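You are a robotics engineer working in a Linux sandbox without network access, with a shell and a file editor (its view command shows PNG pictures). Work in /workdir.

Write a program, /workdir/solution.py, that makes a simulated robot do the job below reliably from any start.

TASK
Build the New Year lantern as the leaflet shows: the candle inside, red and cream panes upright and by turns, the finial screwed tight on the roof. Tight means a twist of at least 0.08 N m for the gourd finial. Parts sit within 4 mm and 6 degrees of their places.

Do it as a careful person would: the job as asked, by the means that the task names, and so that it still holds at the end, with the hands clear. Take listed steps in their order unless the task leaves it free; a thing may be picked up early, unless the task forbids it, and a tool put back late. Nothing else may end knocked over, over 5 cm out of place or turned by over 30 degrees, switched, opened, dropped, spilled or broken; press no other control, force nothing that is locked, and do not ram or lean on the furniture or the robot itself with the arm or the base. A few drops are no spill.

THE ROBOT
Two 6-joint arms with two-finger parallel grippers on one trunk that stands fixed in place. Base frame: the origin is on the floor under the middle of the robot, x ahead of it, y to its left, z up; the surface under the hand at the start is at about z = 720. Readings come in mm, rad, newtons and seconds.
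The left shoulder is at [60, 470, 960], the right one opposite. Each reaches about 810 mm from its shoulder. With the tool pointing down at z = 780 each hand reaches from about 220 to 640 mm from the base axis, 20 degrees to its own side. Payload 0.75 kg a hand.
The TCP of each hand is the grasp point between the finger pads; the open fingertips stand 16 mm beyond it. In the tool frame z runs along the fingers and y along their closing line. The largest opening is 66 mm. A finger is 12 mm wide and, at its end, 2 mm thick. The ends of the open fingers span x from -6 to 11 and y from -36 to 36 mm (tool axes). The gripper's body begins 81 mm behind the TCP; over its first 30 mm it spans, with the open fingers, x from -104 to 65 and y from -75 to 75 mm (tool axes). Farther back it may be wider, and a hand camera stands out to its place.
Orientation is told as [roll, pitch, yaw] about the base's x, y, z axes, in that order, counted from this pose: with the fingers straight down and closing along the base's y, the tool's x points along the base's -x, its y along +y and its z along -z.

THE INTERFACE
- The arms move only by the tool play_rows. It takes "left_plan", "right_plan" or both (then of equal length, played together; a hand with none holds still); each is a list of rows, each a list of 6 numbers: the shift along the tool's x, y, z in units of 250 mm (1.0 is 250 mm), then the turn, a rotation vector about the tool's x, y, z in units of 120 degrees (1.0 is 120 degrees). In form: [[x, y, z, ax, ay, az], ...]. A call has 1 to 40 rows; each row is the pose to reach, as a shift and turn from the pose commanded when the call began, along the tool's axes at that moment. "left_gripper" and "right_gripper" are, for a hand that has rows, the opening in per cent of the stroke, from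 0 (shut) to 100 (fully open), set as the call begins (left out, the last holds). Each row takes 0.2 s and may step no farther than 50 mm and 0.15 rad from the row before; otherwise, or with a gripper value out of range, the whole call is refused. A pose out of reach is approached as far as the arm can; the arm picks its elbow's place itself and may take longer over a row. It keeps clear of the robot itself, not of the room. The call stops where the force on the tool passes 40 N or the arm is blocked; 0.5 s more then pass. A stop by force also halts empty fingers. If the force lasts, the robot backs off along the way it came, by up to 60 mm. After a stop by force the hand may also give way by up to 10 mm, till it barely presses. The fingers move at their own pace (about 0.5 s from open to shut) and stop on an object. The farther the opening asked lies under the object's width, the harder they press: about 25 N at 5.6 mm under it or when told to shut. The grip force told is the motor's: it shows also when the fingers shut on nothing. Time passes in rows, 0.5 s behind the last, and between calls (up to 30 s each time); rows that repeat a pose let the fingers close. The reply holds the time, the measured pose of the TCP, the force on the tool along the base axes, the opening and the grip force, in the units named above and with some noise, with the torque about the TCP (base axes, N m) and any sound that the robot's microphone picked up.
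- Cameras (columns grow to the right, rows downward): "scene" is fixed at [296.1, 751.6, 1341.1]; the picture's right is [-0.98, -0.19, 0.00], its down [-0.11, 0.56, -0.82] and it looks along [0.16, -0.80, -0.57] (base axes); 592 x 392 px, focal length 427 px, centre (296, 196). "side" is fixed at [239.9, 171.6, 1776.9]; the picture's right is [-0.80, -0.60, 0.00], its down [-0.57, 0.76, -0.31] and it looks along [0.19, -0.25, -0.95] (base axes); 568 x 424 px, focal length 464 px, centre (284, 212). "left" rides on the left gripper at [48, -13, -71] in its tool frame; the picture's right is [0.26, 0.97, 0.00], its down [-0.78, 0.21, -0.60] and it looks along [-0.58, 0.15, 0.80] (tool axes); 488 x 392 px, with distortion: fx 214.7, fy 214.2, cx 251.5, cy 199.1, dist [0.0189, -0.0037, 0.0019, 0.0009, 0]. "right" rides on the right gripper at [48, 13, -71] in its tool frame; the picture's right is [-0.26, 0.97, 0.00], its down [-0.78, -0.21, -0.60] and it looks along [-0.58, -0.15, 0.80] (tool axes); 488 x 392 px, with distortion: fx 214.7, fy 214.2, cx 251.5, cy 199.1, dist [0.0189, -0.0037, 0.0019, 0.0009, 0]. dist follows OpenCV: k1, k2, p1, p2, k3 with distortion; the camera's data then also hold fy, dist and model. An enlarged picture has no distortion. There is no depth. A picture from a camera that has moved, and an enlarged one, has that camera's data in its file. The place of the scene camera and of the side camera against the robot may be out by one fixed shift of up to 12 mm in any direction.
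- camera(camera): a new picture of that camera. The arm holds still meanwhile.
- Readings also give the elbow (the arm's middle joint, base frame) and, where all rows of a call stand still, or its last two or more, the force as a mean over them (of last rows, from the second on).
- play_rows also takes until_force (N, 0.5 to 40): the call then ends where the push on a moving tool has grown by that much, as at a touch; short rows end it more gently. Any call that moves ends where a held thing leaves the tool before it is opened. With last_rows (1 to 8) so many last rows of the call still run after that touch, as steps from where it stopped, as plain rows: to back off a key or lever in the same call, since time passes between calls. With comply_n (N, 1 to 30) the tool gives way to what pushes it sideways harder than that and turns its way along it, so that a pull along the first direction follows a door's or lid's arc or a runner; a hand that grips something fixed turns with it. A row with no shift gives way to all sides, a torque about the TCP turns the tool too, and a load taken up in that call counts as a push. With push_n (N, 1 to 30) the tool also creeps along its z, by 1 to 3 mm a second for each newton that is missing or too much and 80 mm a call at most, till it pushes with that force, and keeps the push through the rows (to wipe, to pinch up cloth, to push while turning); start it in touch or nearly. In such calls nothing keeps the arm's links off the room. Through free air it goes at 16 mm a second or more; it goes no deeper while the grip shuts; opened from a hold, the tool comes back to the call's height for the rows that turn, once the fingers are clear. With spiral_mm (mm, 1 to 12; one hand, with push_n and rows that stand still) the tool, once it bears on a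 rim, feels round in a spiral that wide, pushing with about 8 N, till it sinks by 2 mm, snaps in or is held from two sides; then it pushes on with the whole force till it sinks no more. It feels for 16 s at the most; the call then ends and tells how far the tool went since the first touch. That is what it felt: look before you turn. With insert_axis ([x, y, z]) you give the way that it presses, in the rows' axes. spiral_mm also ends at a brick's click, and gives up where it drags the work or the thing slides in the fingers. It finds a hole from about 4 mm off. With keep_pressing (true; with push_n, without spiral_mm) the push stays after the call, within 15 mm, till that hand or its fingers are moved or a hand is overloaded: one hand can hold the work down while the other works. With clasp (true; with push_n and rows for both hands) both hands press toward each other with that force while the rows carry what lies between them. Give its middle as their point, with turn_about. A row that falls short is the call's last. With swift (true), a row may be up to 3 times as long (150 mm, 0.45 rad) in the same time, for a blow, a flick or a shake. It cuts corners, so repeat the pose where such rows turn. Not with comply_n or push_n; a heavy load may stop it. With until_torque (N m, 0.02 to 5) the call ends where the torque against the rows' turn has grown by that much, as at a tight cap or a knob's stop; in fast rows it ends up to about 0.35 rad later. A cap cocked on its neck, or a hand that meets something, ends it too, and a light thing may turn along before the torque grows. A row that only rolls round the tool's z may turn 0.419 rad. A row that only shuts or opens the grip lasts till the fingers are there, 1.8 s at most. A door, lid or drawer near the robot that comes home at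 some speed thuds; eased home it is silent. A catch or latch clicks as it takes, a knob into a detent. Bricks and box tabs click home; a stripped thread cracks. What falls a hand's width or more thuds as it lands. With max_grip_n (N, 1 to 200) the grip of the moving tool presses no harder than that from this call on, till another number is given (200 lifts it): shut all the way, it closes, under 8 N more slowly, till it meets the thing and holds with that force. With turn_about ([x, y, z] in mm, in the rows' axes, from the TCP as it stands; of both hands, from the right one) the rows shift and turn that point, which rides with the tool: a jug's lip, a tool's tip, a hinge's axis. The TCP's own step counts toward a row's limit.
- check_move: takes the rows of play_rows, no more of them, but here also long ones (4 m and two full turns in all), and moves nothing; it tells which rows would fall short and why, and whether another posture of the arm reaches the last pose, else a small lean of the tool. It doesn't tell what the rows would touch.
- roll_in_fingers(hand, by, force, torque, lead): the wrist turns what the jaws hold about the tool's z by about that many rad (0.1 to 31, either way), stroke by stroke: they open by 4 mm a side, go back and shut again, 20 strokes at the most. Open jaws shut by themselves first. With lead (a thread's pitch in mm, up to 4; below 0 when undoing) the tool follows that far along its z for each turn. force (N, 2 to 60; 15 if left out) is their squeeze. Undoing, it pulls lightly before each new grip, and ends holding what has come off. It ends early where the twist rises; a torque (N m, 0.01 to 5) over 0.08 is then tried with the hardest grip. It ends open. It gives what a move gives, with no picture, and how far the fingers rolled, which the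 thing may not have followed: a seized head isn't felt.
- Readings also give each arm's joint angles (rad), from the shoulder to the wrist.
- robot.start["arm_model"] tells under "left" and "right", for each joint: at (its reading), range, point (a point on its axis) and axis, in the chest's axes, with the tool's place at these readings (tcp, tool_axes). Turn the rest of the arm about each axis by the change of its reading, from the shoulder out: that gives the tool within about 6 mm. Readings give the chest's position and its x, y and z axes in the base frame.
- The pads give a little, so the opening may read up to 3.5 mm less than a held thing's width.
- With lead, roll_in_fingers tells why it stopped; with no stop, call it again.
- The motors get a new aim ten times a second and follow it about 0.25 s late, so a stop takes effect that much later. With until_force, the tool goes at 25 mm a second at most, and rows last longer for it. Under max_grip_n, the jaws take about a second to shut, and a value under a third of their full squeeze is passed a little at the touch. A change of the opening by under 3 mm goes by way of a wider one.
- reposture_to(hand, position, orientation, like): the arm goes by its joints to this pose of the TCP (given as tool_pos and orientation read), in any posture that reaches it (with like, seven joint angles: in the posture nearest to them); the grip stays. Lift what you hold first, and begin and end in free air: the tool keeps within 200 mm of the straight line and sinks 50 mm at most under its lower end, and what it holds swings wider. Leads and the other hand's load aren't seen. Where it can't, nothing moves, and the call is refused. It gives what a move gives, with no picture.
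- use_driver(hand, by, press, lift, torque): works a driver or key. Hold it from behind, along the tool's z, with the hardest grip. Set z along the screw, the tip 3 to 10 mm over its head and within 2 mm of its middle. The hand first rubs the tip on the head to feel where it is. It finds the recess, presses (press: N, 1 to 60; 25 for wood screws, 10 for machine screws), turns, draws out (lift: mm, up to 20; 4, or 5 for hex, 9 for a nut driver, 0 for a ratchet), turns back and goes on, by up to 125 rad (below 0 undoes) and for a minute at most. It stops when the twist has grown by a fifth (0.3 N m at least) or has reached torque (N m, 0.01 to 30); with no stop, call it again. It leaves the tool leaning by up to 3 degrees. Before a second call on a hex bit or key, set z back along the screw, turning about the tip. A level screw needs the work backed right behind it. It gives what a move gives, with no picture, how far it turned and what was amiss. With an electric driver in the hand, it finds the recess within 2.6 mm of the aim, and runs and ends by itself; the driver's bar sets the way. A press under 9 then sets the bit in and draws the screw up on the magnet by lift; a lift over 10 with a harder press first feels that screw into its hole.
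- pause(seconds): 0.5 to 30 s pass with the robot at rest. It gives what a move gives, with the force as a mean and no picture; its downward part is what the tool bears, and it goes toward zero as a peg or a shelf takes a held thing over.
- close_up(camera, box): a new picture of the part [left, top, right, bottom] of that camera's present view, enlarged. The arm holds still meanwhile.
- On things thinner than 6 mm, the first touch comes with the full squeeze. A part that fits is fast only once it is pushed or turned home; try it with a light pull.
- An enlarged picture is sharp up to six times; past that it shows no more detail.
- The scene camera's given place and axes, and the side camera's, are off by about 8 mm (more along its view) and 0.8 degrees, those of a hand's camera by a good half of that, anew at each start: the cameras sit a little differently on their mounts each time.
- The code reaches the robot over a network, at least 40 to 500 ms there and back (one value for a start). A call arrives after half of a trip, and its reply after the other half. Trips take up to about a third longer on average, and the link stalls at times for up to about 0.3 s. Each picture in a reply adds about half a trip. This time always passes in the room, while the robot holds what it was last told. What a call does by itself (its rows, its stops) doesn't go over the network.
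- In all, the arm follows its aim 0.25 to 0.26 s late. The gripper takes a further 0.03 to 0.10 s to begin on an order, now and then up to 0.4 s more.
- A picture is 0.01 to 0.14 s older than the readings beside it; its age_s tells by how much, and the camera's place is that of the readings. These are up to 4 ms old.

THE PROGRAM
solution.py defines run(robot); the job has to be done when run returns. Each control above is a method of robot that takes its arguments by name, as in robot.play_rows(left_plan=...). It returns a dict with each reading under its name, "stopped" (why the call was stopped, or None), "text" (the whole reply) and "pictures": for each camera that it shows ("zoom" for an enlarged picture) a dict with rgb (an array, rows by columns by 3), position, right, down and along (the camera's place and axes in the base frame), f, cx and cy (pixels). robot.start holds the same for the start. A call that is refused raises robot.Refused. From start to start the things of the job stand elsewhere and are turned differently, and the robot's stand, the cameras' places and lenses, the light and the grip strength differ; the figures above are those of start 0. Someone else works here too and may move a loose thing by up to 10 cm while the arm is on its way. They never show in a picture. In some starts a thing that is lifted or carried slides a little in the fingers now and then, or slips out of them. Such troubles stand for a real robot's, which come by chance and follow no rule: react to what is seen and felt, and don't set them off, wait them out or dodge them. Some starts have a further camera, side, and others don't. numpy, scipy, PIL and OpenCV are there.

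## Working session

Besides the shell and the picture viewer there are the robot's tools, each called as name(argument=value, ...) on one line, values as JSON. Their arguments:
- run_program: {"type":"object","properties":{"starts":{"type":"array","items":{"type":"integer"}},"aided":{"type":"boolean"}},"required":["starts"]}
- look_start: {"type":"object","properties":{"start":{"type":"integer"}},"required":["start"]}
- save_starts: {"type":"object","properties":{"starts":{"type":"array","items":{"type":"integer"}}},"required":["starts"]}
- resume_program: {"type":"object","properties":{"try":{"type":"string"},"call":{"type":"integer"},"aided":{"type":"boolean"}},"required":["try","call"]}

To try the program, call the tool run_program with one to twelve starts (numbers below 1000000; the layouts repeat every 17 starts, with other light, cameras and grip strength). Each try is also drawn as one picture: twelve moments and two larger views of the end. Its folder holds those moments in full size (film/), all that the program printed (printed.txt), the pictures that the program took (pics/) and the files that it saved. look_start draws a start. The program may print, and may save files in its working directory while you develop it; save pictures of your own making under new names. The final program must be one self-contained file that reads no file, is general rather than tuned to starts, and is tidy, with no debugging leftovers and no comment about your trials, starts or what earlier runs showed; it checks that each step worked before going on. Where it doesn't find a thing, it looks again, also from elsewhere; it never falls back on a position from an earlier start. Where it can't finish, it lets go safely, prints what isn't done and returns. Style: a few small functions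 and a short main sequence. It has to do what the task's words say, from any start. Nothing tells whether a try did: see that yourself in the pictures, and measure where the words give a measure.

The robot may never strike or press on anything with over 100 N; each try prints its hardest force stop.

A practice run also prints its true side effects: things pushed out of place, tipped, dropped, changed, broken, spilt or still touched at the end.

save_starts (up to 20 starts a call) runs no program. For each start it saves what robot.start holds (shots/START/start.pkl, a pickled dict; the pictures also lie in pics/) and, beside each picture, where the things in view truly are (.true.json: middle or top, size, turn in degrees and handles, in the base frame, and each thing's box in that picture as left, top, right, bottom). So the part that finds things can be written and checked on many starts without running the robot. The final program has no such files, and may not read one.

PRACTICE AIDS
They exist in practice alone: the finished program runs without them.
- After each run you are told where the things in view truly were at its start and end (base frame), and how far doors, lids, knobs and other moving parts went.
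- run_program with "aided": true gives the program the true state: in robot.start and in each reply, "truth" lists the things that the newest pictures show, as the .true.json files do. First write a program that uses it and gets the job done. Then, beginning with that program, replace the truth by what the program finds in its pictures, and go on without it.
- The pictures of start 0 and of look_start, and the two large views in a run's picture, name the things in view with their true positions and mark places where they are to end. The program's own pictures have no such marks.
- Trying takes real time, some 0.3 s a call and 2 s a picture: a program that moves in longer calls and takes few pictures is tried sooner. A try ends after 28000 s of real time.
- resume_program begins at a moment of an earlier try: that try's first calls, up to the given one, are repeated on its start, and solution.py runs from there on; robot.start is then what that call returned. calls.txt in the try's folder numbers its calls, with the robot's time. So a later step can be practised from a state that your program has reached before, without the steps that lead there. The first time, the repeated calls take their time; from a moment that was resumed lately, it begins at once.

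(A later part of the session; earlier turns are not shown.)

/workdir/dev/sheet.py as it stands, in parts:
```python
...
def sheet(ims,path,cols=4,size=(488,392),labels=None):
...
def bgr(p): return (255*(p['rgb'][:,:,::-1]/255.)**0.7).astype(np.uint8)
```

```bash
cd /workdir && cat dev/core.py dev/sheet.py dev/lib0.py dev/parts.py
```

```text
import pickle,time,sys
exec(open('/workdir/src/a_geometry.py').read()); exec(open('/workdir/src/c_vision.py').read())
from scipy.spatial import cKDTree
from sheet import *
np.set_printoptions(precision=2,suppress=True,linewidth=200)
def draw(pic,view,items,scale=1,rad=9):
    im=cv2.resize(bgr(pic),None,fx=scale,fy=scale,interpolation=cv2.INTER_CUBIC)
    for n,(shape,T,bl) in enumerate(items):
        for p in (Outline(view,shape,T,bl).uv+.5)*scale-.5:
            cv2.circle(im,(int(p[0]*16),int(p[1]*16)),rad,[(0,255,0),(255,255,0),(255,0,255),(255,80,0)][n%4],-1,cv2.LINE_AA,4)
    return im
def cov(a,b): return np.diag(np.r_[np.ones(3)*a,np.ones(3)*b*DEG]**2)
def bundle(make,g,free,obs,sched=((6,4),(5,4),(4,3),(4,3),(3,3),(3,2),(2,2),(2,2),(2,2),(2,2)),hold=0.3):
    """obs: dicts view,T,prior,spread,bl,(kw)"""
    g=dict(g); key=lambda r:np.c_[r[:,:3],np.abs(r[:,3:6])*5,(r[:,6:9]+r[:,9:12])*3]
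    for reaches in sched:
        A=np.eye(len(free))*hold; b=np.zeros(len(free)); sc=[]; cache={}
        for o in obs:
            kw=o.get('kw',{}); ck=str(kw)
            if ck not in cache:
                S=make(**g,**kw); tree0=cKDTree(S.rows[:,:3]); D=[]
                for k in free:
                    r2=make(**dict(g,**{k:g[k]+0.01}),**kw).rows
                    d=(r2[cKDTree(key(r2)).query(key(S.rows))[1],:3]-S.rows[:,:3])/0.01
                    d-=S.rows[:,3:6]*(d*S.rows[:,3:6]).sum(1,keepdims=True); d[np.abs(d).max(1)>4]=0; D.append(d)
                cache[ck]=S,tree0,np.array(D)
            S,tree0,D=cache[ck]; v=o['view']; bl=o.get('bl',())
            T,s,_=fit(v,S,o['T'],o['prior'],o['spread'],bl,reaches); o['T']=T; o['score']=s; sc.append(s)
            line=Outline(v,S,T,bl)
            if line.amount<20: continue
            off,clear=edges_near(v,line,reaches[-1]); w=reaches[-1]*.45
            pull=np.c_[line.normal*v.f,-(line.normal*(line.uv-v.centre)).sum(1)]/line.points[:,2:]@T[:3,:3]
            J=np.c_[pull,np.cross(line.local,pull)]
            vote=clear*np.exp(-.5*(off/w)**2); tot=vote.sum(1); q=line.weight*tot/(tot+.15)/3; res=(vote*off).sum(1)/(tot+1e-9)
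            K=(D[:,tree0.query(line.local)[1]]*pull).sum(2).T
            W=np.linalg.inv(o['spread']); Hi=np.linalg.inv((J.T*q)@J+W); JK=(J.T*q)@K
            A+=(K.T*q)@K-JK.T@Hi@JK; b+=(K.T*q)@res-JK.T@Hi@((J.T*q)@res-W@between(o['prior'],T))
        for k,d in zip(free,np.linalg.solve(A,b)): g[k]+=float(np.clip(d*1.2,-2,2))
    print('score',np.round(sc,2),{k:round(float(g[k]),2) for k in g})
    return g
import cv2,numpy as np
def sheet(ims,path,cols=4,size=(488,392),labels=None):
    out=[]
    for i,im in enumerate(ims):
        s=min(size[0]/im.shape[1],size[1]/im.shape[0]); im=cv2.resize(im,None,fx=s,fy=s,interpolation=cv2.INTER_AREA if s<1 else cv2.INTER_CUBIC)
        c=np.zeros((size[1],size[0],3),np.uint8); c[:im.shape[0],:im.shape[1]]=im[:size[1],:size[0]]
        if labels: cv2.putText(c,str(labels[i]),(4,16),0,.55,(0,0,0),3); cv2.putText(c,str(labels[i]),(4,16),0,.55,(0,255,255),1)
        out.append(c)
    while len(out)%cols: out.append(out[0]*0)
    cv2.imwrite(path,np.vstack([np.hstack(out[i:i+cols]) for i in range(0,len(out),cols)]))
def bgr(p): return (255*(p['rgb'][:,:,::-1]/255.)**0.7).astype(np.uint8)
import numpy as np, cv2, pickle, time
from scipy.spatial.transform import Rotation as Rot
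np.set_printoptions(precision=2,suppress=True,linewidth=200)
R0=np.diag([-1.,1,-1])
def ori(r=0,p=0,y=0): return Rot.from_euler('xyz',[r,p,y]).as_matrix()@R0
def rv(R): return Rot.from_matrix(R).as_rotvec()
def ex(v): return Rot.from_rotvec(v).as_matrix()
JN=[0,1,3,4,5,6]
class Kin:
    def __init__(s,start,side):
        m=start['arm_model'][side]
        s.at=np.array(m['at'])[JN]; s.pt=np.array(m['point'])[JN]+[0,0,960]; s.ax=np.array(m['axis'])[JN]
        s.ax/=np.linalg.norm(s.ax,axis=1)[:,None]
        s.tcp=np.array(m['tcp'])+[0,0,960]; s.R=Rot.from_matrix(np.array(m['tool_axes']).T).as_matrix()
    def fk(s,q,jac=False):
        R=np.eye(3); t=np.zeros(3); A=[];P=[]
        for a,p,d in zip(s.ax,s.pt,q-s.at):
            A.append(R@a);P.append(R@p+t)
            E=ex(a*d); t=t+R@(p-E@p); R=R@E
        p=R@s.tcp+t
        if jac: return p,R@s.R,np.vstack([np.cross(A,p-np.array(P)).T,np.array(A).T])
        return p,R@s.R
    def ik(s,p,R,q):
        q=np.array(q,float)
        for i in range(60):
            a,B,J=s.fk(q,True); e=np.r_[p-a,rv(R@B.T)*200]; J[3:]*=200
            if np.linalg.norm(e)<1e-4: break
            d=np.linalg.solve(J.T@J+np.eye(6)*1,J.T@e); q+=d*min(1,0.3/np.abs(d).max())
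        return q,np.linalg.norm(e)
LOG=[]; MOV=[]
class Arm:
    def __init__(s,robot,side):
        s.robot,s.side=robot,side; s.take(robot.start); s.cp,s.cR=s.p.copy(),s.R.copy(); s.sh=np.array([60,470 if side=='left' else -470,960.])
    def take(s,r):
        s.r=r; s.p=np.array(r[s.side+'_tool_pos']); s.R=ori(*r[s.side+'_orientation']); s.q=np.array(r[s.side+'_joint angles'])[JN]
        s.F=np.array(r[s.side+'_ft_force']); s.w=r[s.side+'_grip_width']
    def radial(s,p,tilt=0,turn=0):
        return ori(0,-np.radians(tilt),np.arctan2(p[1]-s.sh[1],p[0]-s.sh[0])+np.radians(turn))
    def go(s,p,R=None,step=40,hold=0,grip=None,tag='',**kw):
        p=np.asarray(p,float); R=s.cR if R is None else R
        d=s.cR.T@(p-s.cp); w=rv(s.cR.T@R)
        n=int(max(1,np.ceil(np.linalg.norm(d)/step),np.ceil(np.linalg.norm(w)/0.13)))
        rows=[list(d*i/n/250)+list(w*i/n/np.radians(120)) for i in range(1,n+1)]
        rows+=[rows[-1]]*hold
        a={s.side+'_plan':[[float(x) for x in r] for r in rows]}
        if grip is not None: a[s.side+'_gripper']=grip
        r=s.robot.play_rows(**a,**kw); s.take(r); s.cp,s.cR=p,R
        MOV.append(dict(tag=tag,side=s.side,cp=p,cR=R,p=s.p,R=s.R,q=s.q,F=s.F,w=s.w,t=r['clock'],text=r['text'],truth=r.get('truth')))
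        if r['stopped']: print('STOP',r['stopped'])
        return r
    def show(s,t=''):
        print(t,'t',s.r['clock'],'cmd',s.cp,'err',s.p-s.cp,'rot',np.degrees(rv(s.R@s.cR.T)),'F',s.F,'w',s.w,s.r['stopped'] or '')
def proj(p,X):
    d=np.asarray(X,float)-p['position']
    z=d@p['along']
    return np.stack([p['cx']+p['f']*(d@p['right'])/z,p['cy']+p['f']*(d@p['down'])/z],-1),z
def shot(robot,cam,box=None,tag=''):
    r=robot.camera(camera=cam) if box is None else robot.close_up(camera=cam,box=[float(b) for b in box])
    p=r['pictures']['zoom' if box is not None else cam]
    LOG.append(dict(tag=tag,cam=cam,box=box,pic=p,mov=len(MOV)-1,truth=r.get('truth')))
    return p
def zoom_at(robot,cam,wide,X,size,tag=''):
    (u,v),z=proj(wide,X); h,w=wide['rgb'].shape[:2]
    k=float(np.clip(w/(size*wide['f']/z),1,6))
    bw,bh=w/k/2,h/k/2
    u=np.clip(u,bw,w-bw); v=np.clip(v,bh,h-bh)
    return shot(robot,cam,[u-bw,v-bh,u+bw,v+bh],tag)
def handcam(robot,arm):
    st=robot.start; p0=st['pictures'][arm.side]; R=ori(*st[arm.side+'_orientation']); t=np.array(st[arm.side+'_tool_pos'])
    M=arm.R@R.T
    return dict(p0,position=arm.p+M@(p0['position']-t),right=M@p0['right'],down=M@p0['down'],along=M@p0['along'])
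def dump(robot): pickle.dump((LOG,MOV,{k:v for k,v in robot.start.items()}),open('log.pkl','wb'))
from vis import *
BASE=dict(z0=10.,z1=20.,Rs=72.,rb=9.,rh=4.3,zb=38.,ap=62.35,gap=3.2,wt=3.,wl=25.,zw=34.,ro=24.,ri=20.,zr=28.,Rp=86.)
def make_base(**k):
    g=dict(BASE,**k); s=Shape()
    s.solid(np.vstack([circle(g['Rp'],z,6) for z in (g['z0'],g['z1'])]),dark=1,tag=1)
    for i in range(6):
        R=rz(i*np.pi/3); c=R@[g['Rs'],0,g['zb']]
        s.solid(lathe([(g['rb'],g['z1']),(g['rb'],g['zb'])],24,c[:2]),keep=lambda a,b:max(a[2],b[2])>g['z1']+1,tag=2)
        s.ring(c,g['rh'],dark=-1,weight=2,tag=3)
        for sg in(-1,1):
            P=box((g['ap']+sg*g['gap'],g['ap']+sg*(g['gap']+g['wt'])),(-g['wl'],g['wl']),(g['z1'],g['zw']))
            s.solid(P@rz((i+.5)*np.pi/3).T,keep=lambda a,b:min(a[2],b[2])>g['z1']+1,weight=.5,tag=4)
    s.ring([0,0,g['zr']],g['ro'],dark=1,weight=1,tag=5); s.ring([0,0,g['zr']],g['ri'],dark=-1,weight=1,tag=5)
    return s.done()
```

```bash
cd /workdir && cat solution.py && cat tmp/cal5.py && cat tmp/an6.py tmp/an7.py tmp/an8.py
```

```text
import numpy as np, cv2, pickle, time
from scipy.spatial.transform import Rotation as Rot
np.set_printoptions(precision=2,suppress=True,linewidth=200)
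R0=np.diag([-1.,1,-1])
def ori(r=0,p=0,y=0): return Rot.from_euler('xyz',[r,p,y]).as_matrix()@R0
def rv(R): return Rot.from_matrix(R).as_rotvec()
def ex(v): return Rot.from_rotvec(v).as_matrix()
JN=[0,1,3,4,5,6]
class Kin:
    def __init__(s,start,side):
        m=start['arm_model'][side]
        s.at=np.array(m['at'])[JN]; s.pt=np.array(m['point'])[JN]+[0,0,960]; s.ax=np.array(m['axis'])[JN]
        s.ax/=np.linalg.norm(s.ax,axis=1)[:,None]
        s.tcp=np.array(m['tcp'])+[0,0,960]; s.R=Rot.from_matrix(np.array(m['tool_axes']).T).as_matrix()
    def fk(s,q,jac=False):
        R=np.eye(3); t=np.zeros(3); A=[];P=[]
        for a,p,d in zip(s.ax,s.pt,q-s.at):
            A.append(R@a);P.append(R@p+t)
            E=ex(a*d); t=t+R@(p-E@p); R=R@E
        p=R@s.tcp+t
        if jac: return p,R@s.R,np.vstack([np.cross(A,p-np.array(P)).T,np.array(A).T])
        return p,R@s.R
    def ik(s,p,R,q):
        q=np.array(q,float)
        for i in range(60):
            a,B,J=s.fk(q,True); e=np.r_[p-a,rv(R@B.T)*200]; J[3:]*=200
            if np.linalg.norm(e)<1e-4: break
            d=np.linalg.solve(J.T@J+np.eye(6)*1,J.T@e); q+=d*min(1,0.3/np.abs(d).max())
        return q,np.linalg.norm(e)
LOG=[]; MOV=[]
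class Arm:
    def __init__(s,robot,side):
        s.robot,s.side=robot,side; s.take(robot.start); s.cp,s.cR=s.p.copy(),s.R.copy(); s.sh=np.array([60,470 if side=='left' else -470,960.])
    def take(s,r):
        s.r=r; s.p=np.array(r[s.side+'_tool_pos']); s.R=ori(*r[s.side+'_orientation']); s.q=np.array(r[s.side+'_joint angles'])[JN]
        s.F=np.array(r[s.side+'_ft_force']); s.w=r[s.side+'_grip_width']
    def radial(s,p,tilt=0,turn=0):
        return ori(0,-np.radians(tilt),np.arctan2(p[1]-s.sh[1],p[0]-s.sh[0])+np.radians(turn))
    def go(s,p,R=None,step=40,hold=0,grip=None,tag='',**kw):
        p=np.asarray(p,float); R=s.cR if R is None else R
        d=s.cR.T@(p-s.cp); w=rv(s.cR.T@R)
        n=int(max(1,np.ceil(np.linalg.norm(d)/step),np.ceil(np.linalg.norm(w)/0.13)))
        rows=[list(d*i/n/250)+list(w*i/n/np.radians(120)) for i in range(1,n+1)]
        rows+=[rows[-1]]*hold
        a={s.side+'_plan':[[float(x) for x in r] for r in rows]}
        if grip is not None: a[s.side+'_gripper']=grip
        r=s.robot.play_rows(**a,**kw); s.take(r); s.cp,s.cR=p,R
        MOV.append(dict(tag=tag,side=s.side,cp=p,cR=R,p=s.p,R=s.R,q=s.q,F=s.F,w=s.w,t=r['clock'],text=r['text'],truth=r.get('truth')))
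        if r['stopped']: print('STOP',r['stopped'])
        return r
    def show(s,t=''):
        print(t,'t',s.r['clock'],'cmd',s.cp,'err',s.p-s.cp,'rot',np.degrees(rv(s.R@s.cR.T)),'F',s.F,'w',s.w,s.r['stopped'] or '')
def proj(p,X):
    d=np.asarray(X,float)-p['position']
    z=d@p['along']
    return np.stack([p['cx']+p['f']*(d@p['right'])/z,p['cy']+p['f']*(d@p['down'])/z],-1),z
def shot(robot,cam,box=None,tag=''):
    r=robot.camera(camera=cam) if box is None else robot.close_up(camera=cam,box=[float(b) for b in box])
    p=r['pictures']['zoom' if box is not None else cam]
    LOG.append(dict(tag=tag,cam=cam,box=box,pic=p,mov=len(MOV)-1,truth=r.get('truth')))
    return p
def zoom_at(robot,cam,wide,X,size,tag=''):
    (u,v),z=proj(wide,X); h,w=wide['rgb'].shape[:2]
    k=float(np.clip(w/(size*wide['f']/z),1,6))
    bw,bh=w/k/2,h/k/2
    u=np.clip(u,bw,w-bw); v=np.clip(v,bh,h-bh)
    return shot(robot,cam,[u-bw,v-bh,u+bw,v+bh],tag)
def handcam(robot,arm):
    st=robot.start; p0=st['pictures'][arm.side]; R=ori(*st[arm.side+'_orientation']); t=np.array(st[arm.side+'_tool_pos'])
    M=arm.R@R.T
    return dict(p0,position=arm.p+M@(p0['position']-t),right=M@p0['right'],down=M@p0['down'],along=M@p0['along'])
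def dump(robot): pickle.dump((LOG,MOV,{k:v for k,v in robot.start.items()}),open('log.pkl','wb'))
def run(robot):
    L=Arm(robot,'left'); R=Arm(robot,'right')
    def look(A,p,tilt,turn,targets,grip=None):
        A.go(p,A.radial(p,tilt,turn),grip=grip,hold=2); 
        for tag,X,size in targets: zoom_at(robot,A.side,handcam(robot,A),X,size,tag)
    B=np.array([334,12,740.])
    for A in (L,R):
        p=[280,np.sign(A.sh[1])*330,1000]
        for g in (100,40,0):
            look(A,p,0,0,[],g); shot(robot,A.side,[0,0,488,392],'fingers'); shot(robot,A.side,[160,100,350,252],'tips')
            if A is L:
                for c in ('scene','side'): zoom_at(robot,c,robot.start['pictures'][c],A.p+[0,0,50],260,'hand')
    look(L,[300,330,860],30,0,[('posts',[450,315,800],330),('post',[450,335,850],60),('post',[450,335,750],60)],100)
    look(L,[380,330,810],45,0,[('post',[450,335,850],60),('post',[450,295,750],60)])
    look(L,[380,330,930],30,0,[])
    look(L,[420,330,930],0,0,[('posts',[450,315,800],330)])
    look(L,[470,230,930],10,0,[('candle',[520,220,760],110)])
    look(L,[560,340,900],15,0,[('crown',[605,345,740],260),('candle',[520,220,760],110),('finial',[690,340,740],400)])
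    look(L,[590,345,820],20,0,[('crown',[605,345,740],260)])
    look(L,[590,345,850],10,70,[('crown',[605,345,740],260)])
    look(L,[560,345,950],10,0,[])
    look(L,[320,130,950],10,0,[])
    look(L,[400,130,800],30,60,[('candle',[520,220,760],110),('posts',[450,315,800],330)])
    look(L,[330,130,900],10,0,[])
    look(L,[325,45,790],0,0,[('slot',[290,60,750],70),('slot',[334,12,745],70)])
    look(L,[280,330,1000],0,0,[])
    look(R,[330,-315,880],25,0,[('panes',[470,-315,790],350)],100)
    look(R,[370,-315,810],45,0,[('panes',[442,-315,790],200),('panes',[442,-315,745],80)])
    look(R,[370,-315,930],20,0,[])
    look(R,[442,-300,900],0,70,[('panes',[442,-290,790],200)])
    look(R,[550,-350,930],20,0,[('roof',[623,-354,760],260),('knob',[623,-354,790],70)])
    look(R,[600,-350,860],25,0,[('roof',[623,-354,760],260),('knob',[623,-354,790],70)])
    look(R,[500,-150,950],20,0,[])
    look(R,[540,-190,960],25,0,[])
    look(L,[330,130,980],10,0,[])
    for c in ('scene','side'):
        for tag,X,s in [('roof',[623,-354,760],240),('posts',[450,315,790],330),('panes',[470,-315,790],300),('crown',[605,345,740],250)]: zoom_at(robot,c,robot.start['pictures'][c],X,s,tag)
    dump(robot)
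import sys; sys.path.insert(0,'dev')
from lib0 import Kin,ori
from core import *
from scipy.optimize import least_squares
res=pickle.load(open('tmp/f2.pkl','rb'))
LOG,MOV,st=pickle.load(open('runs/006_start5/log.pkl','rb'))
out={}
for side in ['left','right']:
    K=Kin(st,side); Mn=pose([48,-12.8 if side=='left' else 12.8,-70.9],spin(np.radians([-31.15,-23.99,72.42] if side=='left' else [-25.66,-33.37,100.8])))
    def qof(Tv,q): T=Tv@inv(Mn); return K.ik(T[:3,3],T[:3,:3],q)[0]
    D=[(qof(Tv,m['q']),Tc) for c,m,Tv,Tc in res if c==side]
    sg=np.r_[[.03]*6,[5]*3,[.01]*3,[.01]*6,[1,1,1,.004,.004,.01]]; Tb=pose([334,12,720])
    def model(x,q):
        p,R,J=K.fk(q,True); c=p-R[:,2]*130
        tau=np.array([(J[:3,i]+np.cross(J[3:,i],c-p))[2] for i in range(6)])/np.array([400,400,300,70,70,70])
        return Tb@nudge(x[18:24])@inv(Tb)@pose(*K.fk(q+x[:6]-x[12:18]*tau))
    def f(x):
        x=x*sg; return np.r_[np.concatenate([between(model(x,q)@Mn@nudge(x[6:12])@pose([0,0,90]),Tc@pose([0,0,90]))/[.3,.3,.3,.002,.002,.002] for q,Tc in D]),x/sg]
    x=least_squares(f,np.zeros(24)).x*sg; print(side,x[6:9],np.degrees(x[9:12]))
    for i,l in enumerate(LOG):
        if l['cam']==side:
            tool=model(x,qof(View(l['pic'],side).told,MOV[l['mov']]['q'])); out[i]=(tool@Mn@nudge(x[6:12]),Mn@nudge(x[6:12]))
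for i,l in enumerate(LOG):
    if i not in out: out[i]=(View(l['pic'],'s').told,None)
pickle.dump(out,open('tmp/cams6.pkl','wb'))
def rect(i,c,w,z0,z1,s=8):
    v=View(LOG[i]['pic'],''); T=out[i][0]; d=unit((np.r_[c,0]-T[:3,3])*[1,1,0]); r=np.cross(d,Z)
    a,z=np.meshgrid(np.arange(-w,w,1/s),np.arange(z1,z0,-1/s)); P=np.r_[c,0]+a[...,None]*r+z[...,None]*Z
    im=(255*(v.sample(v.pixel(apply(inv(T),P)))[:,:,::-1]/255)**.7).astype(np.uint8).copy()
    for zz in range(int(z0)//5*5+5,int(z1),5): y=int((z1-zz)*s); cv2.line(im,(0,y),(12,y),(255,0,0)); cv2.putText(im,str(zz),(14,y+4),0,.4,(255,0,0))
    for aa in range(-int(w)//5*5+5,int(w),5): x=int((aa+w)*s); cv2.line(im,(x,0),(x,10),(255,0,0))
    return im
def back(i,u,v,z):
    vw=View(LOG[i]['pic'],''); T=out[i][0]; d=T[:3,:3]@np.r_[(np.array([u,v])-vw.centre)/vw.f,1]; return T[:3,3]+d*(z-T[2,3])/d[2]
fin=back(30,57*488/330,165*488/330,720); print('finial',fin,back(28,123*488/330,175*488/330,725),back(27,131*488/330,162*488/330,725))
fin=back(28,123*488/330,175*488/330,725)
ims=[rect(21,[450,335],15,822,878,10),rect(22,[450,295],15,730,786,10),rect(30,[520,220],28,722,802,7),rect(30,fin[:2],22,715,771,10),rect(41,[623,-354],22,760,816,10)]
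cv2.imwrite('tmp/a.png',np.hstack([im[:560] for im in ims]))
import sys; sys.path.insert(0,'dev')
from lib0 import *
from vis import *
from scipy.optimize import least_squares
LOG,MOV,st=pickle.load(open('runs/006_start5/log.pkl','rb'))
P={'A':(0,0,0),'B':(4,976,0),'C':(12,0,584),'D':(14,976,584)}
V={'tip+':dict(A=((381,71),(668,145)),B=((1449,93),(1564,125)),C=((362,732),(644,661)),D=((1416,713),(1531,684))),
'tip-':dict(A=((378,108),(652,178)),B=((1441,130),(1551,160)),C=((379,766),(647,702)),D=((1430,745),(1538,722))),
'apex':dict(A=((344,137),(692,217)),B=(None,(1575,195)),C=((347,798),(680,727)),D=((1412,778),None)),
'conc':dict(A=((195,153),(890,308)),B=((1385,195),(1718,272)),C=((175,885),(830,748)),D=((1290,857),(1605,787))),
'wbot':dict(A=((146,504),(780,567)),B=((1312,512),(1625,553)),C=((270,1140),(881,1083)),D=((1374,1130),(1679,1098))),
'wkink':dict(A=((195,255),(862,377)),B=((1335,315),(1697,352)),C=((197,957),(860,847)),D=((1275,945),(1630,885))),
}
def cam(k):
    l=LOG[P[k][0]]; m=MOV[l['mov']]; v=View(l['pic']); side=l['cam']; M=inv(pose(st[side+'_tool_pos'],ori(*st[side+'_orientation'])))@View(st['pictures'][side]).T; print(between(M,inv(pose(m['p'],m['R']))@v.T)); return v,M,m['w']
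C={k:cam(k) for k in P}; print(C['A'][1],C['C'][1])
def f(x):
    r=[]
    for i,(n,o) in enumerate(V.items()):
        p=x[12+3*i:15+3*i]
        for k,pair in o.items():
            v,M,w=C[k]; M=M@nudge(x[:6] if k in 'AB' else x[6:12])
            for sg,uv in zip((-1,1),pair):
                if uv: r+=list(v.px(apply(inv(M),[p[0],sg*(w/2+p[1]),p[2]]))+.5-[(uv[0]-P[k][1])/2,(uv[1]-P[k][2]+200)/2])
    return np.r_[r,x[:12]/([4,4,4,.007,.007,.007]*2)*.5,(x[14]-16)*5,(x[12]-x[15]-12)*1,(x[12]+x[15])*3]
s=least_squares(f,np.r_[np.zeros(12),[6,0,16]*len(V)]); print(np.std(s.fun)); x=s.x; print(s.fun[:-15].round(1))
print(x[:3],np.degrees(x[3:6]),x[6:9],np.degrees(x[9:12]))
for i,n in enumerate(V): print(n,x[12+3*i:15+3*i])
def onplane(k,sg,uv,dy=0):
    v,M,w=C[k]; M=M@nudge(x[:6] if k in 'AB' else x[6:12])
    d=M[:3,:3]@np.r_[(np.array([(uv[0]-P[k][1])/2,(uv[1]-P[k][2]+200)/2])-.5-v.c)/v.f,1]
    return M[:3,3]+d*(sg*(w/2+dy)-M[1,3])/d[1]
for uv in [(1235,868),(1190,892),(1166,950),(1172,1010),(1190,1045),(1365,1160),(1395,1130),(1085,1165)]: print('inner face',uv,onplane('D',-1,uv))
pickle.dump(x,open('tmp/fing.pkl','wb'))
import sys; sys.path.insert(0,'dev')
from lib0 import *
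from vis import *
for side in ('left','right'):
    A=[]
    for s in range(17):
        st=pickle.load(open(f'shots/{s}/start.pkl','rb'))
        M=inv(pose(st[side+'_tool_pos'],ori(*st[side+'_orientation'])))@View(st['pictures'][side]).T
        K=Kin(st,side); M2=inv(pose(K.tcp,K.R))@View(st['pictures'][side]).T
        A.append(np.r_[M[:3,3],np.degrees(rotvec(M[:3,:3])),M2[:3,3],st['pictures'][side]['f'],st['pictures'][side]['cx']])
    A=np.array(A); print(side,A.mean(0),'\n',A.std(0))
for run in ('005','006'):
  LOG,MOV,st=pickle.load(open(f'runs/{run}_start5/log.pkl','rb'))
  for side in ('left','right'):
    A=[]
    for l in LOG:
        if l['cam']!=side: continue
        m=MOV[l['mov']]; M=inv(pose(m['p'],m['R']))@View(l['pic']).T; A.append(np.r_[M[:3,3],np.degrees(rotvec(M[:3,:3]))])
    A=np.array(A); print(run,side,A.mean(0),A.std(0)); 
    if run=='005': print(A[:,:3].T)
import sys; sys.path.insert(0,'dev')
from lib0 import *
from vis import *
LOG,MOV,st=pickle.load(open('runs/005_start5/log.pkl','rb'))
for side in ('left','right'):
    K=Kin(st,side)
    Q=np.array([K.ik(m['p'],m['R'],m['q'])[0] for m in MOV if m['side']==side and m['tag']=='small'])
    Qr=np.array([m['q'] for m in MOV if m['side']==side and m['tag']=='small'])
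    for j in (0,1,2): print(side,j,np.round((Q[40:64,j]-Q[40,j])*1e3,1))
    print([round(abs(np.exp(2j*np.pi*Q[:,j]/(2*np.pi/4096)).mean()),2) for j in range(6)])
    M=[]
    Mn=pose([48,-12.8 if side=='left' else 12.8,-70.9],spin(np.radians([-31.15,-23.99,72.42] if side=='left' else [-25.66,-33.37,100.8])))
    for l in LOG:
        if l['cam']==side:
            m=MOV[l['mov']]; T=View(l['pic']).T@inv(Mn)
            M.append((K.ik(T[:3,3],T[:3,:3],m['q'])[0]-K.ik(m['p'],m['R'],m['q'])[0])*1e3)
    print(np.array(M).T.round(1))
```

View /workdir/start0/pics/000_scene.png

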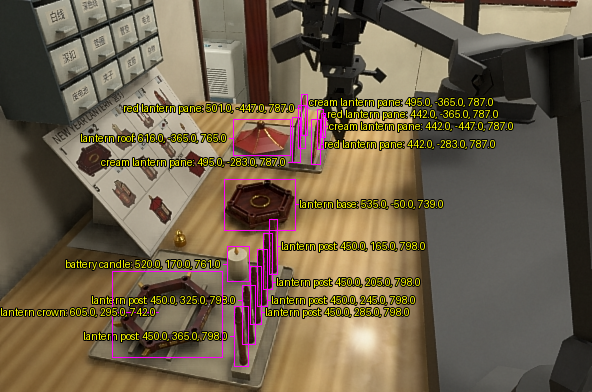

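```bash
cd /workdir && ls pics runs/006_start5 runs/003_start14 runs/002_start0 runs/002_start0/pics shots/0 shots/0/pics && cat shots/0/pics/000_scene.true.json | head -120
```

```text
pics:

runs/002_start0:
base2_zoom.png
base_zoom.png
calls.txt
crown_zoom.png
film
film.png
fin_zoom.png
leaf2_zoom.png
leaf_zoom.png
pics
post_zoom.png
printed.txt
roof_zoom.png
solution.py

runs/002_start0/pics:
000_left.json
000_left.png
000_right.json
000_right.png
000_scene.json
000_scene.png
000_side.json
000_side.png
001_zoom.json
001_zoom.png
002_zoom.json
002_zoom.png
003_zoom.json
003_zoom.png
004_zoom.json
004_zoom.png
005_zoom.json
005_zoom.png
006_zoom.json
006_zoom.png
007_zoom.json
007_zoom.png
008_zoom.json
008_zoom.png

runs/003_start14:
calls.txt
film
film.png
pics
printed.txt
solution.py
z.pkl

runs/006_start5:
calls.txt
film
film.png
log.pkl
pics
printed.txt
solution.py

shots/0:
pics
start.pkl

shots/0/pics:
000_left.json
000_left.png
000_left.true.json
000_right.json
000_right.png
000_right.true.json
000_scene.json
000_scene.png
000_scene.true.json
000_side.json
000_side.png
000_side.true.json
{"time_s": 0.0, "things": [{"name": "lantern base", "centre": [535.0, -50.0, 739.0], "size": [172.0, 149.0, 38.0], "yaw": -90.0, "tilt": 0, "foot_top_z": [720.0, 758.0], "box": [224, 179, 295, 230]}, {"name": "lantern post", "centre": [450.0, 365.0, 798.0], "size": [13.0, 13.0, 144.0], "yaw": -90.0, "tilt": 0, "foot_top_z": [726.0, 870.0], "box": [234, 306, 248, 366]}, {"name": "lantern post", "centre": [450.0, 325.0, 798.0], "size": [13.0, 13.0, 144.0], "yaw": -90.0, "tilt": 0, "foot_top_z": [726.0, 870.0], "box": [242, 285, 255, 344]}, {"name": "lantern post", "centre": [450.0, 285.0, 798.0], "size": [13.0, 13.0, 144.0], "yaw": -90.0, "tilt": 0, "foot_top_z": [726.0, 870.0],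 "box": [250, 266, 261, 324]}, {"name": "lantern post", "centre": [450.0, 245.0, 798.0], "size": [13.0, 13.0, 144.0], "yaw": -90.0, "tilt": 0, "foot_top_z": [726.0, 870.0], "box": [257, 249, 267, 306]}, {"name": "lantern post", "centre": [450.0, 205.0, 798.0], "size": [13.0, 13.0, 144.0], "yaw": -90.0, "tilt": 0, "foot_top_z": [726.0, 870.0], "box": [263, 233, 272, 289]}, {"name": "lantern post", "centre": [450.0, 165.0, 798.0], "size": [13.0, 13.0, 144.0], "yaw": -90.0, "tilt": 0, "foot_top_z": [726.0, 870.0], "box": [269, 219, 277, 274]}, {"name": "lantern crown", "centre": [605.0, 295.0, 742.0], "size": [186.0, 164.0, 18.0], "yaw": -90.0, "tilt": 0, "foot_top_z": [733.0, 751.0], "box": [112, 271, 222, 357]}, {"name": "battery candle", "centre": [520.0, 170.0, 761.0], "size": [38.0, 38.0, 73.0], "yaw": -90.0, "tilt": 0, "foot_top_z": [725.0, 798.0], "box": [227, 246, 249, 281]}, {"name": "red lantern pane", "centre": [442.0, -283.0, 787.0], "size": [50.0, 5.0, 124.0], "yaw": -90.0, "tilt": 3, "foot_top_z": [725.0, 849.0], "box": [311, 119, 320, 164]}, {"name": "cream lantern pane", "centre": [442.0, -447.0, 787.0], "size": [50.0, 5.0, 124.0], "yaw": -90.0, "tilt": 3, "foot_top_z": [725.0, 849.0], "box": [321, 113, 325, 137]}, {"name": "red lantern pane", "centre": [442.0, -365.0, 787.0], "size": [50.0, 5.0, 124.0], "yaw": -90.0, "tilt": 3, "foot_top_z": [725.0, 849.0], "box": [317, 109, 323, 149]}, {"name": "cream lantern pane", "centre": [495.0, -283.0, 787.0], "size": [50.0, 5.0, 124.0], "yaw": -90.0, "tilt": 3, "foot_top_z": [725.0, 849.0], "box": [292, 117, 300, 162]}, {"name": "red lantern pane", "centre": [501.0, -447.0, 787.0], "size": [50.0, 5.0, 124.0], "yaw": -90.0, "tilt": 3, "foot_top_z": [725.0, 849.0], "box": [301, 94, 307, 135]}, {"name": "cream lantern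 pane", "centre": [495.0, -365.0, 787.0], "size": [50.0, 5.0, 124.0], "yaw": -90.0, "tilt": 3, "foot_top_z": [725.0, 849.0], "box": [298, 105, 305, 148]}, {"name": "lantern roof", "centre": [616.0, -365.0, 765.0], "size": [176.0, 152.0, 81.0], "yaw": -90.0, "tilt": 0, "foot_top_z": [725.0, 806.0], "box": [233, 119, 290, 155]}]}
```

```bash
cd /workdir && cat > tmp/v1.py <<'E'
import sys; sys.path.insert(0,'dev')
from core import *
LOG,MOV,st=pickle.load(open('runs/006_start5/log.pkl','rb'))
idx=[25,28,29,45,49,27]
sheet([bgr(LOG[i]['pic']) for i in idx],'tmp/a.png',cols=3,size=(660,530),labels=idx)
idx=[38,40,41,42,46,39]
sheet([bgr(LOG[i]['pic']) for i in idx],'tmp/b.png',cols=3,size=(660,530),labels=idx)
E
python3 tmp/v1.py
```

```text
(no output)
```

View /workdir/tmp/a.png

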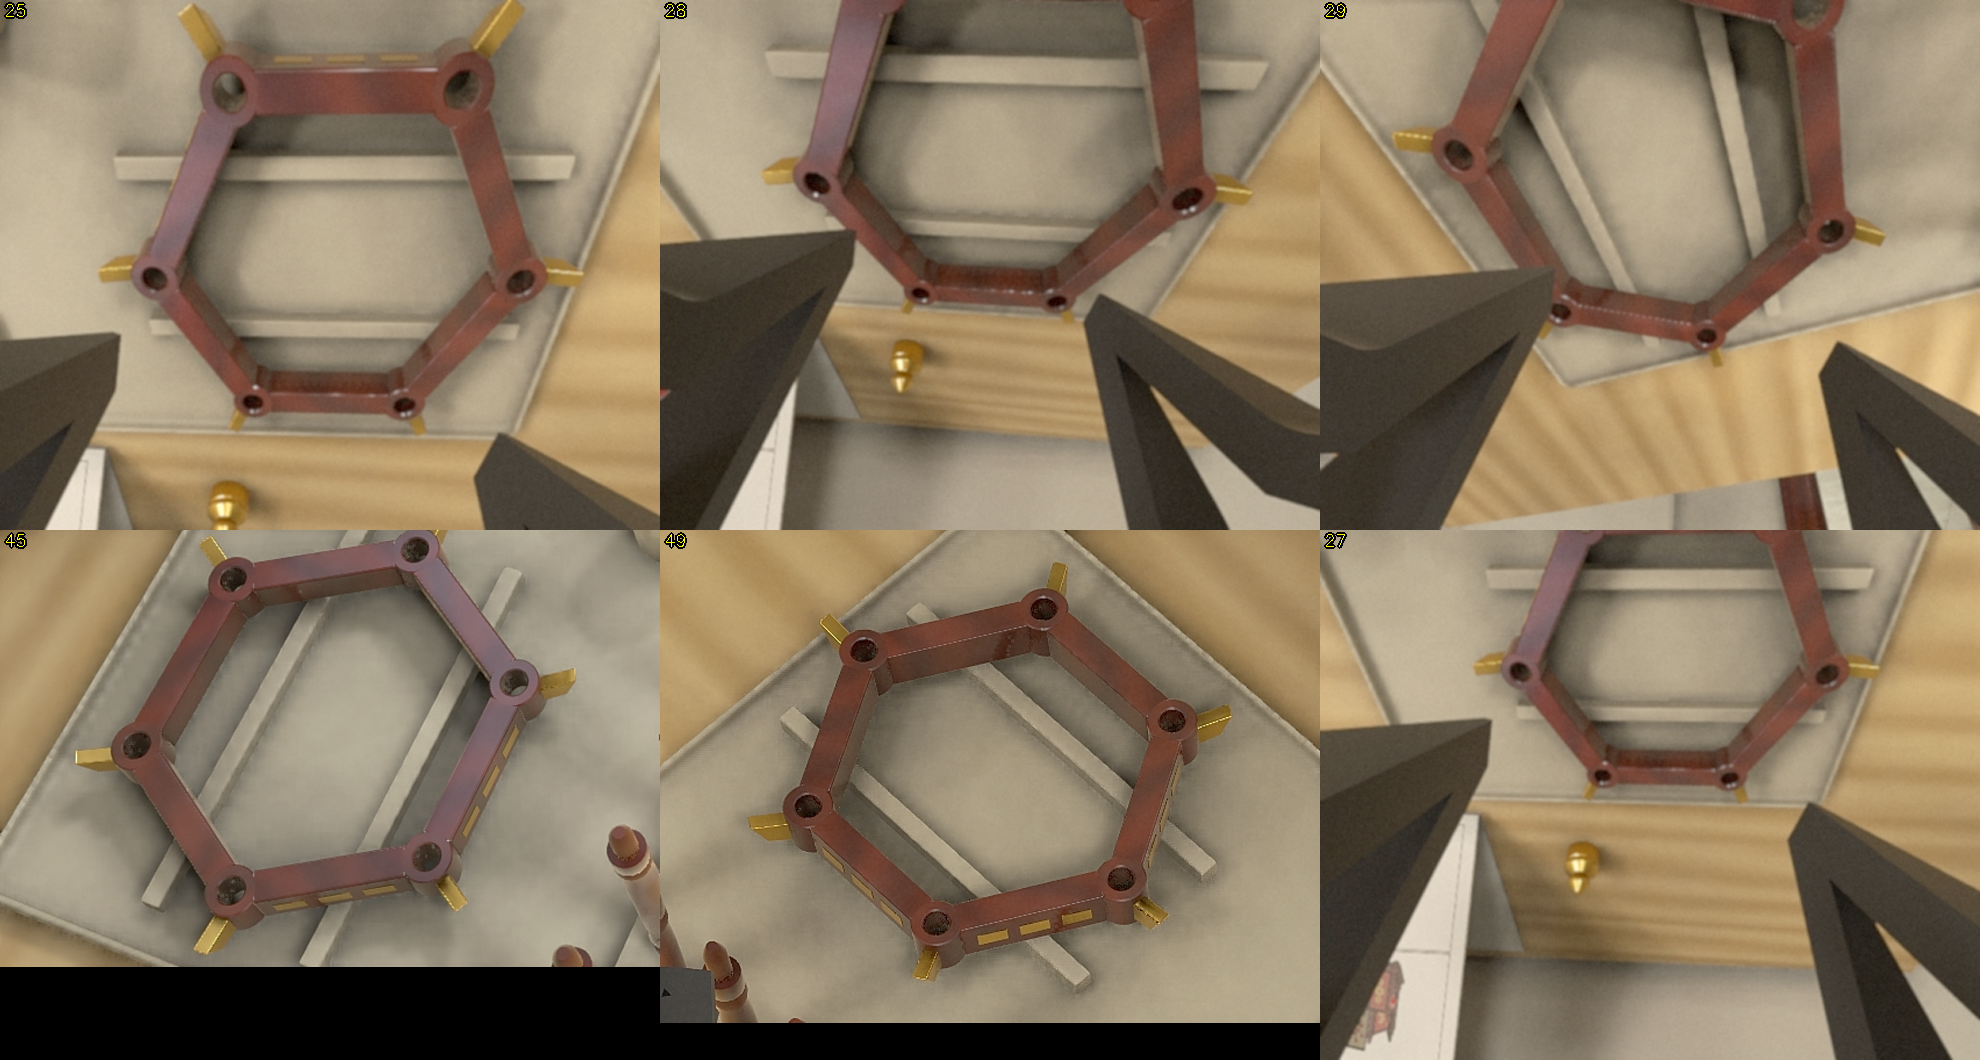

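View /workdir/tmp/b.png

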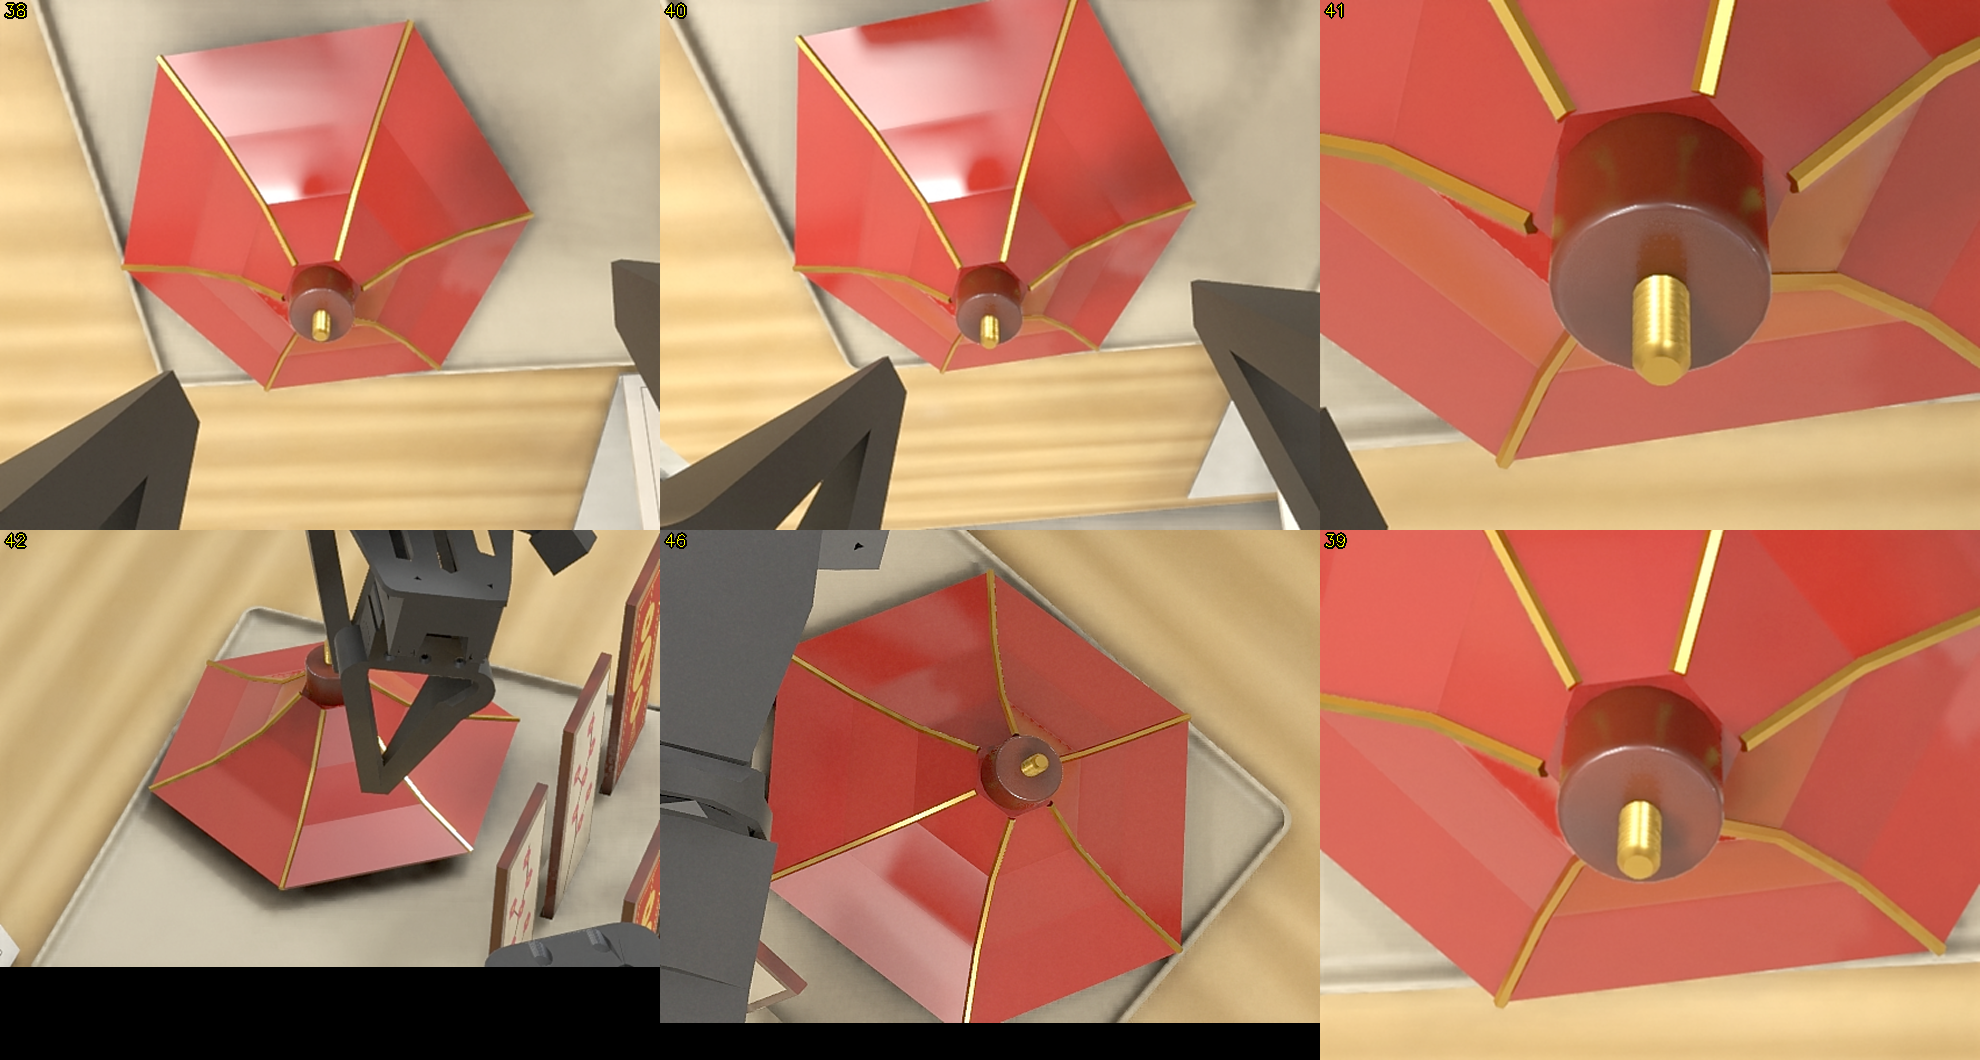

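```bash
cd /workdir && cat > tmp/v1.py <<'E'
import sys; sys.path.insert(0,'dev')
from core import *
LOG,MOV,st=pickle.load(open('runs/006_start5/log.pkl','rb'))
idx=[34,35,36,37,44,48]
sheet([bgr(LOG[i]['pic']) for i in idx],'tmp/a.png',cols=3,size=(660,530),labels=idx)
idx=[18,23,31,43,32,33]
sheet([bgr(LOG[i]['pic']) for i in idx],'tmp/b.png',cols=3,size=(660,530),labels=idx)
E
python3 tmp/v1.py
```

```text
(no output)
```

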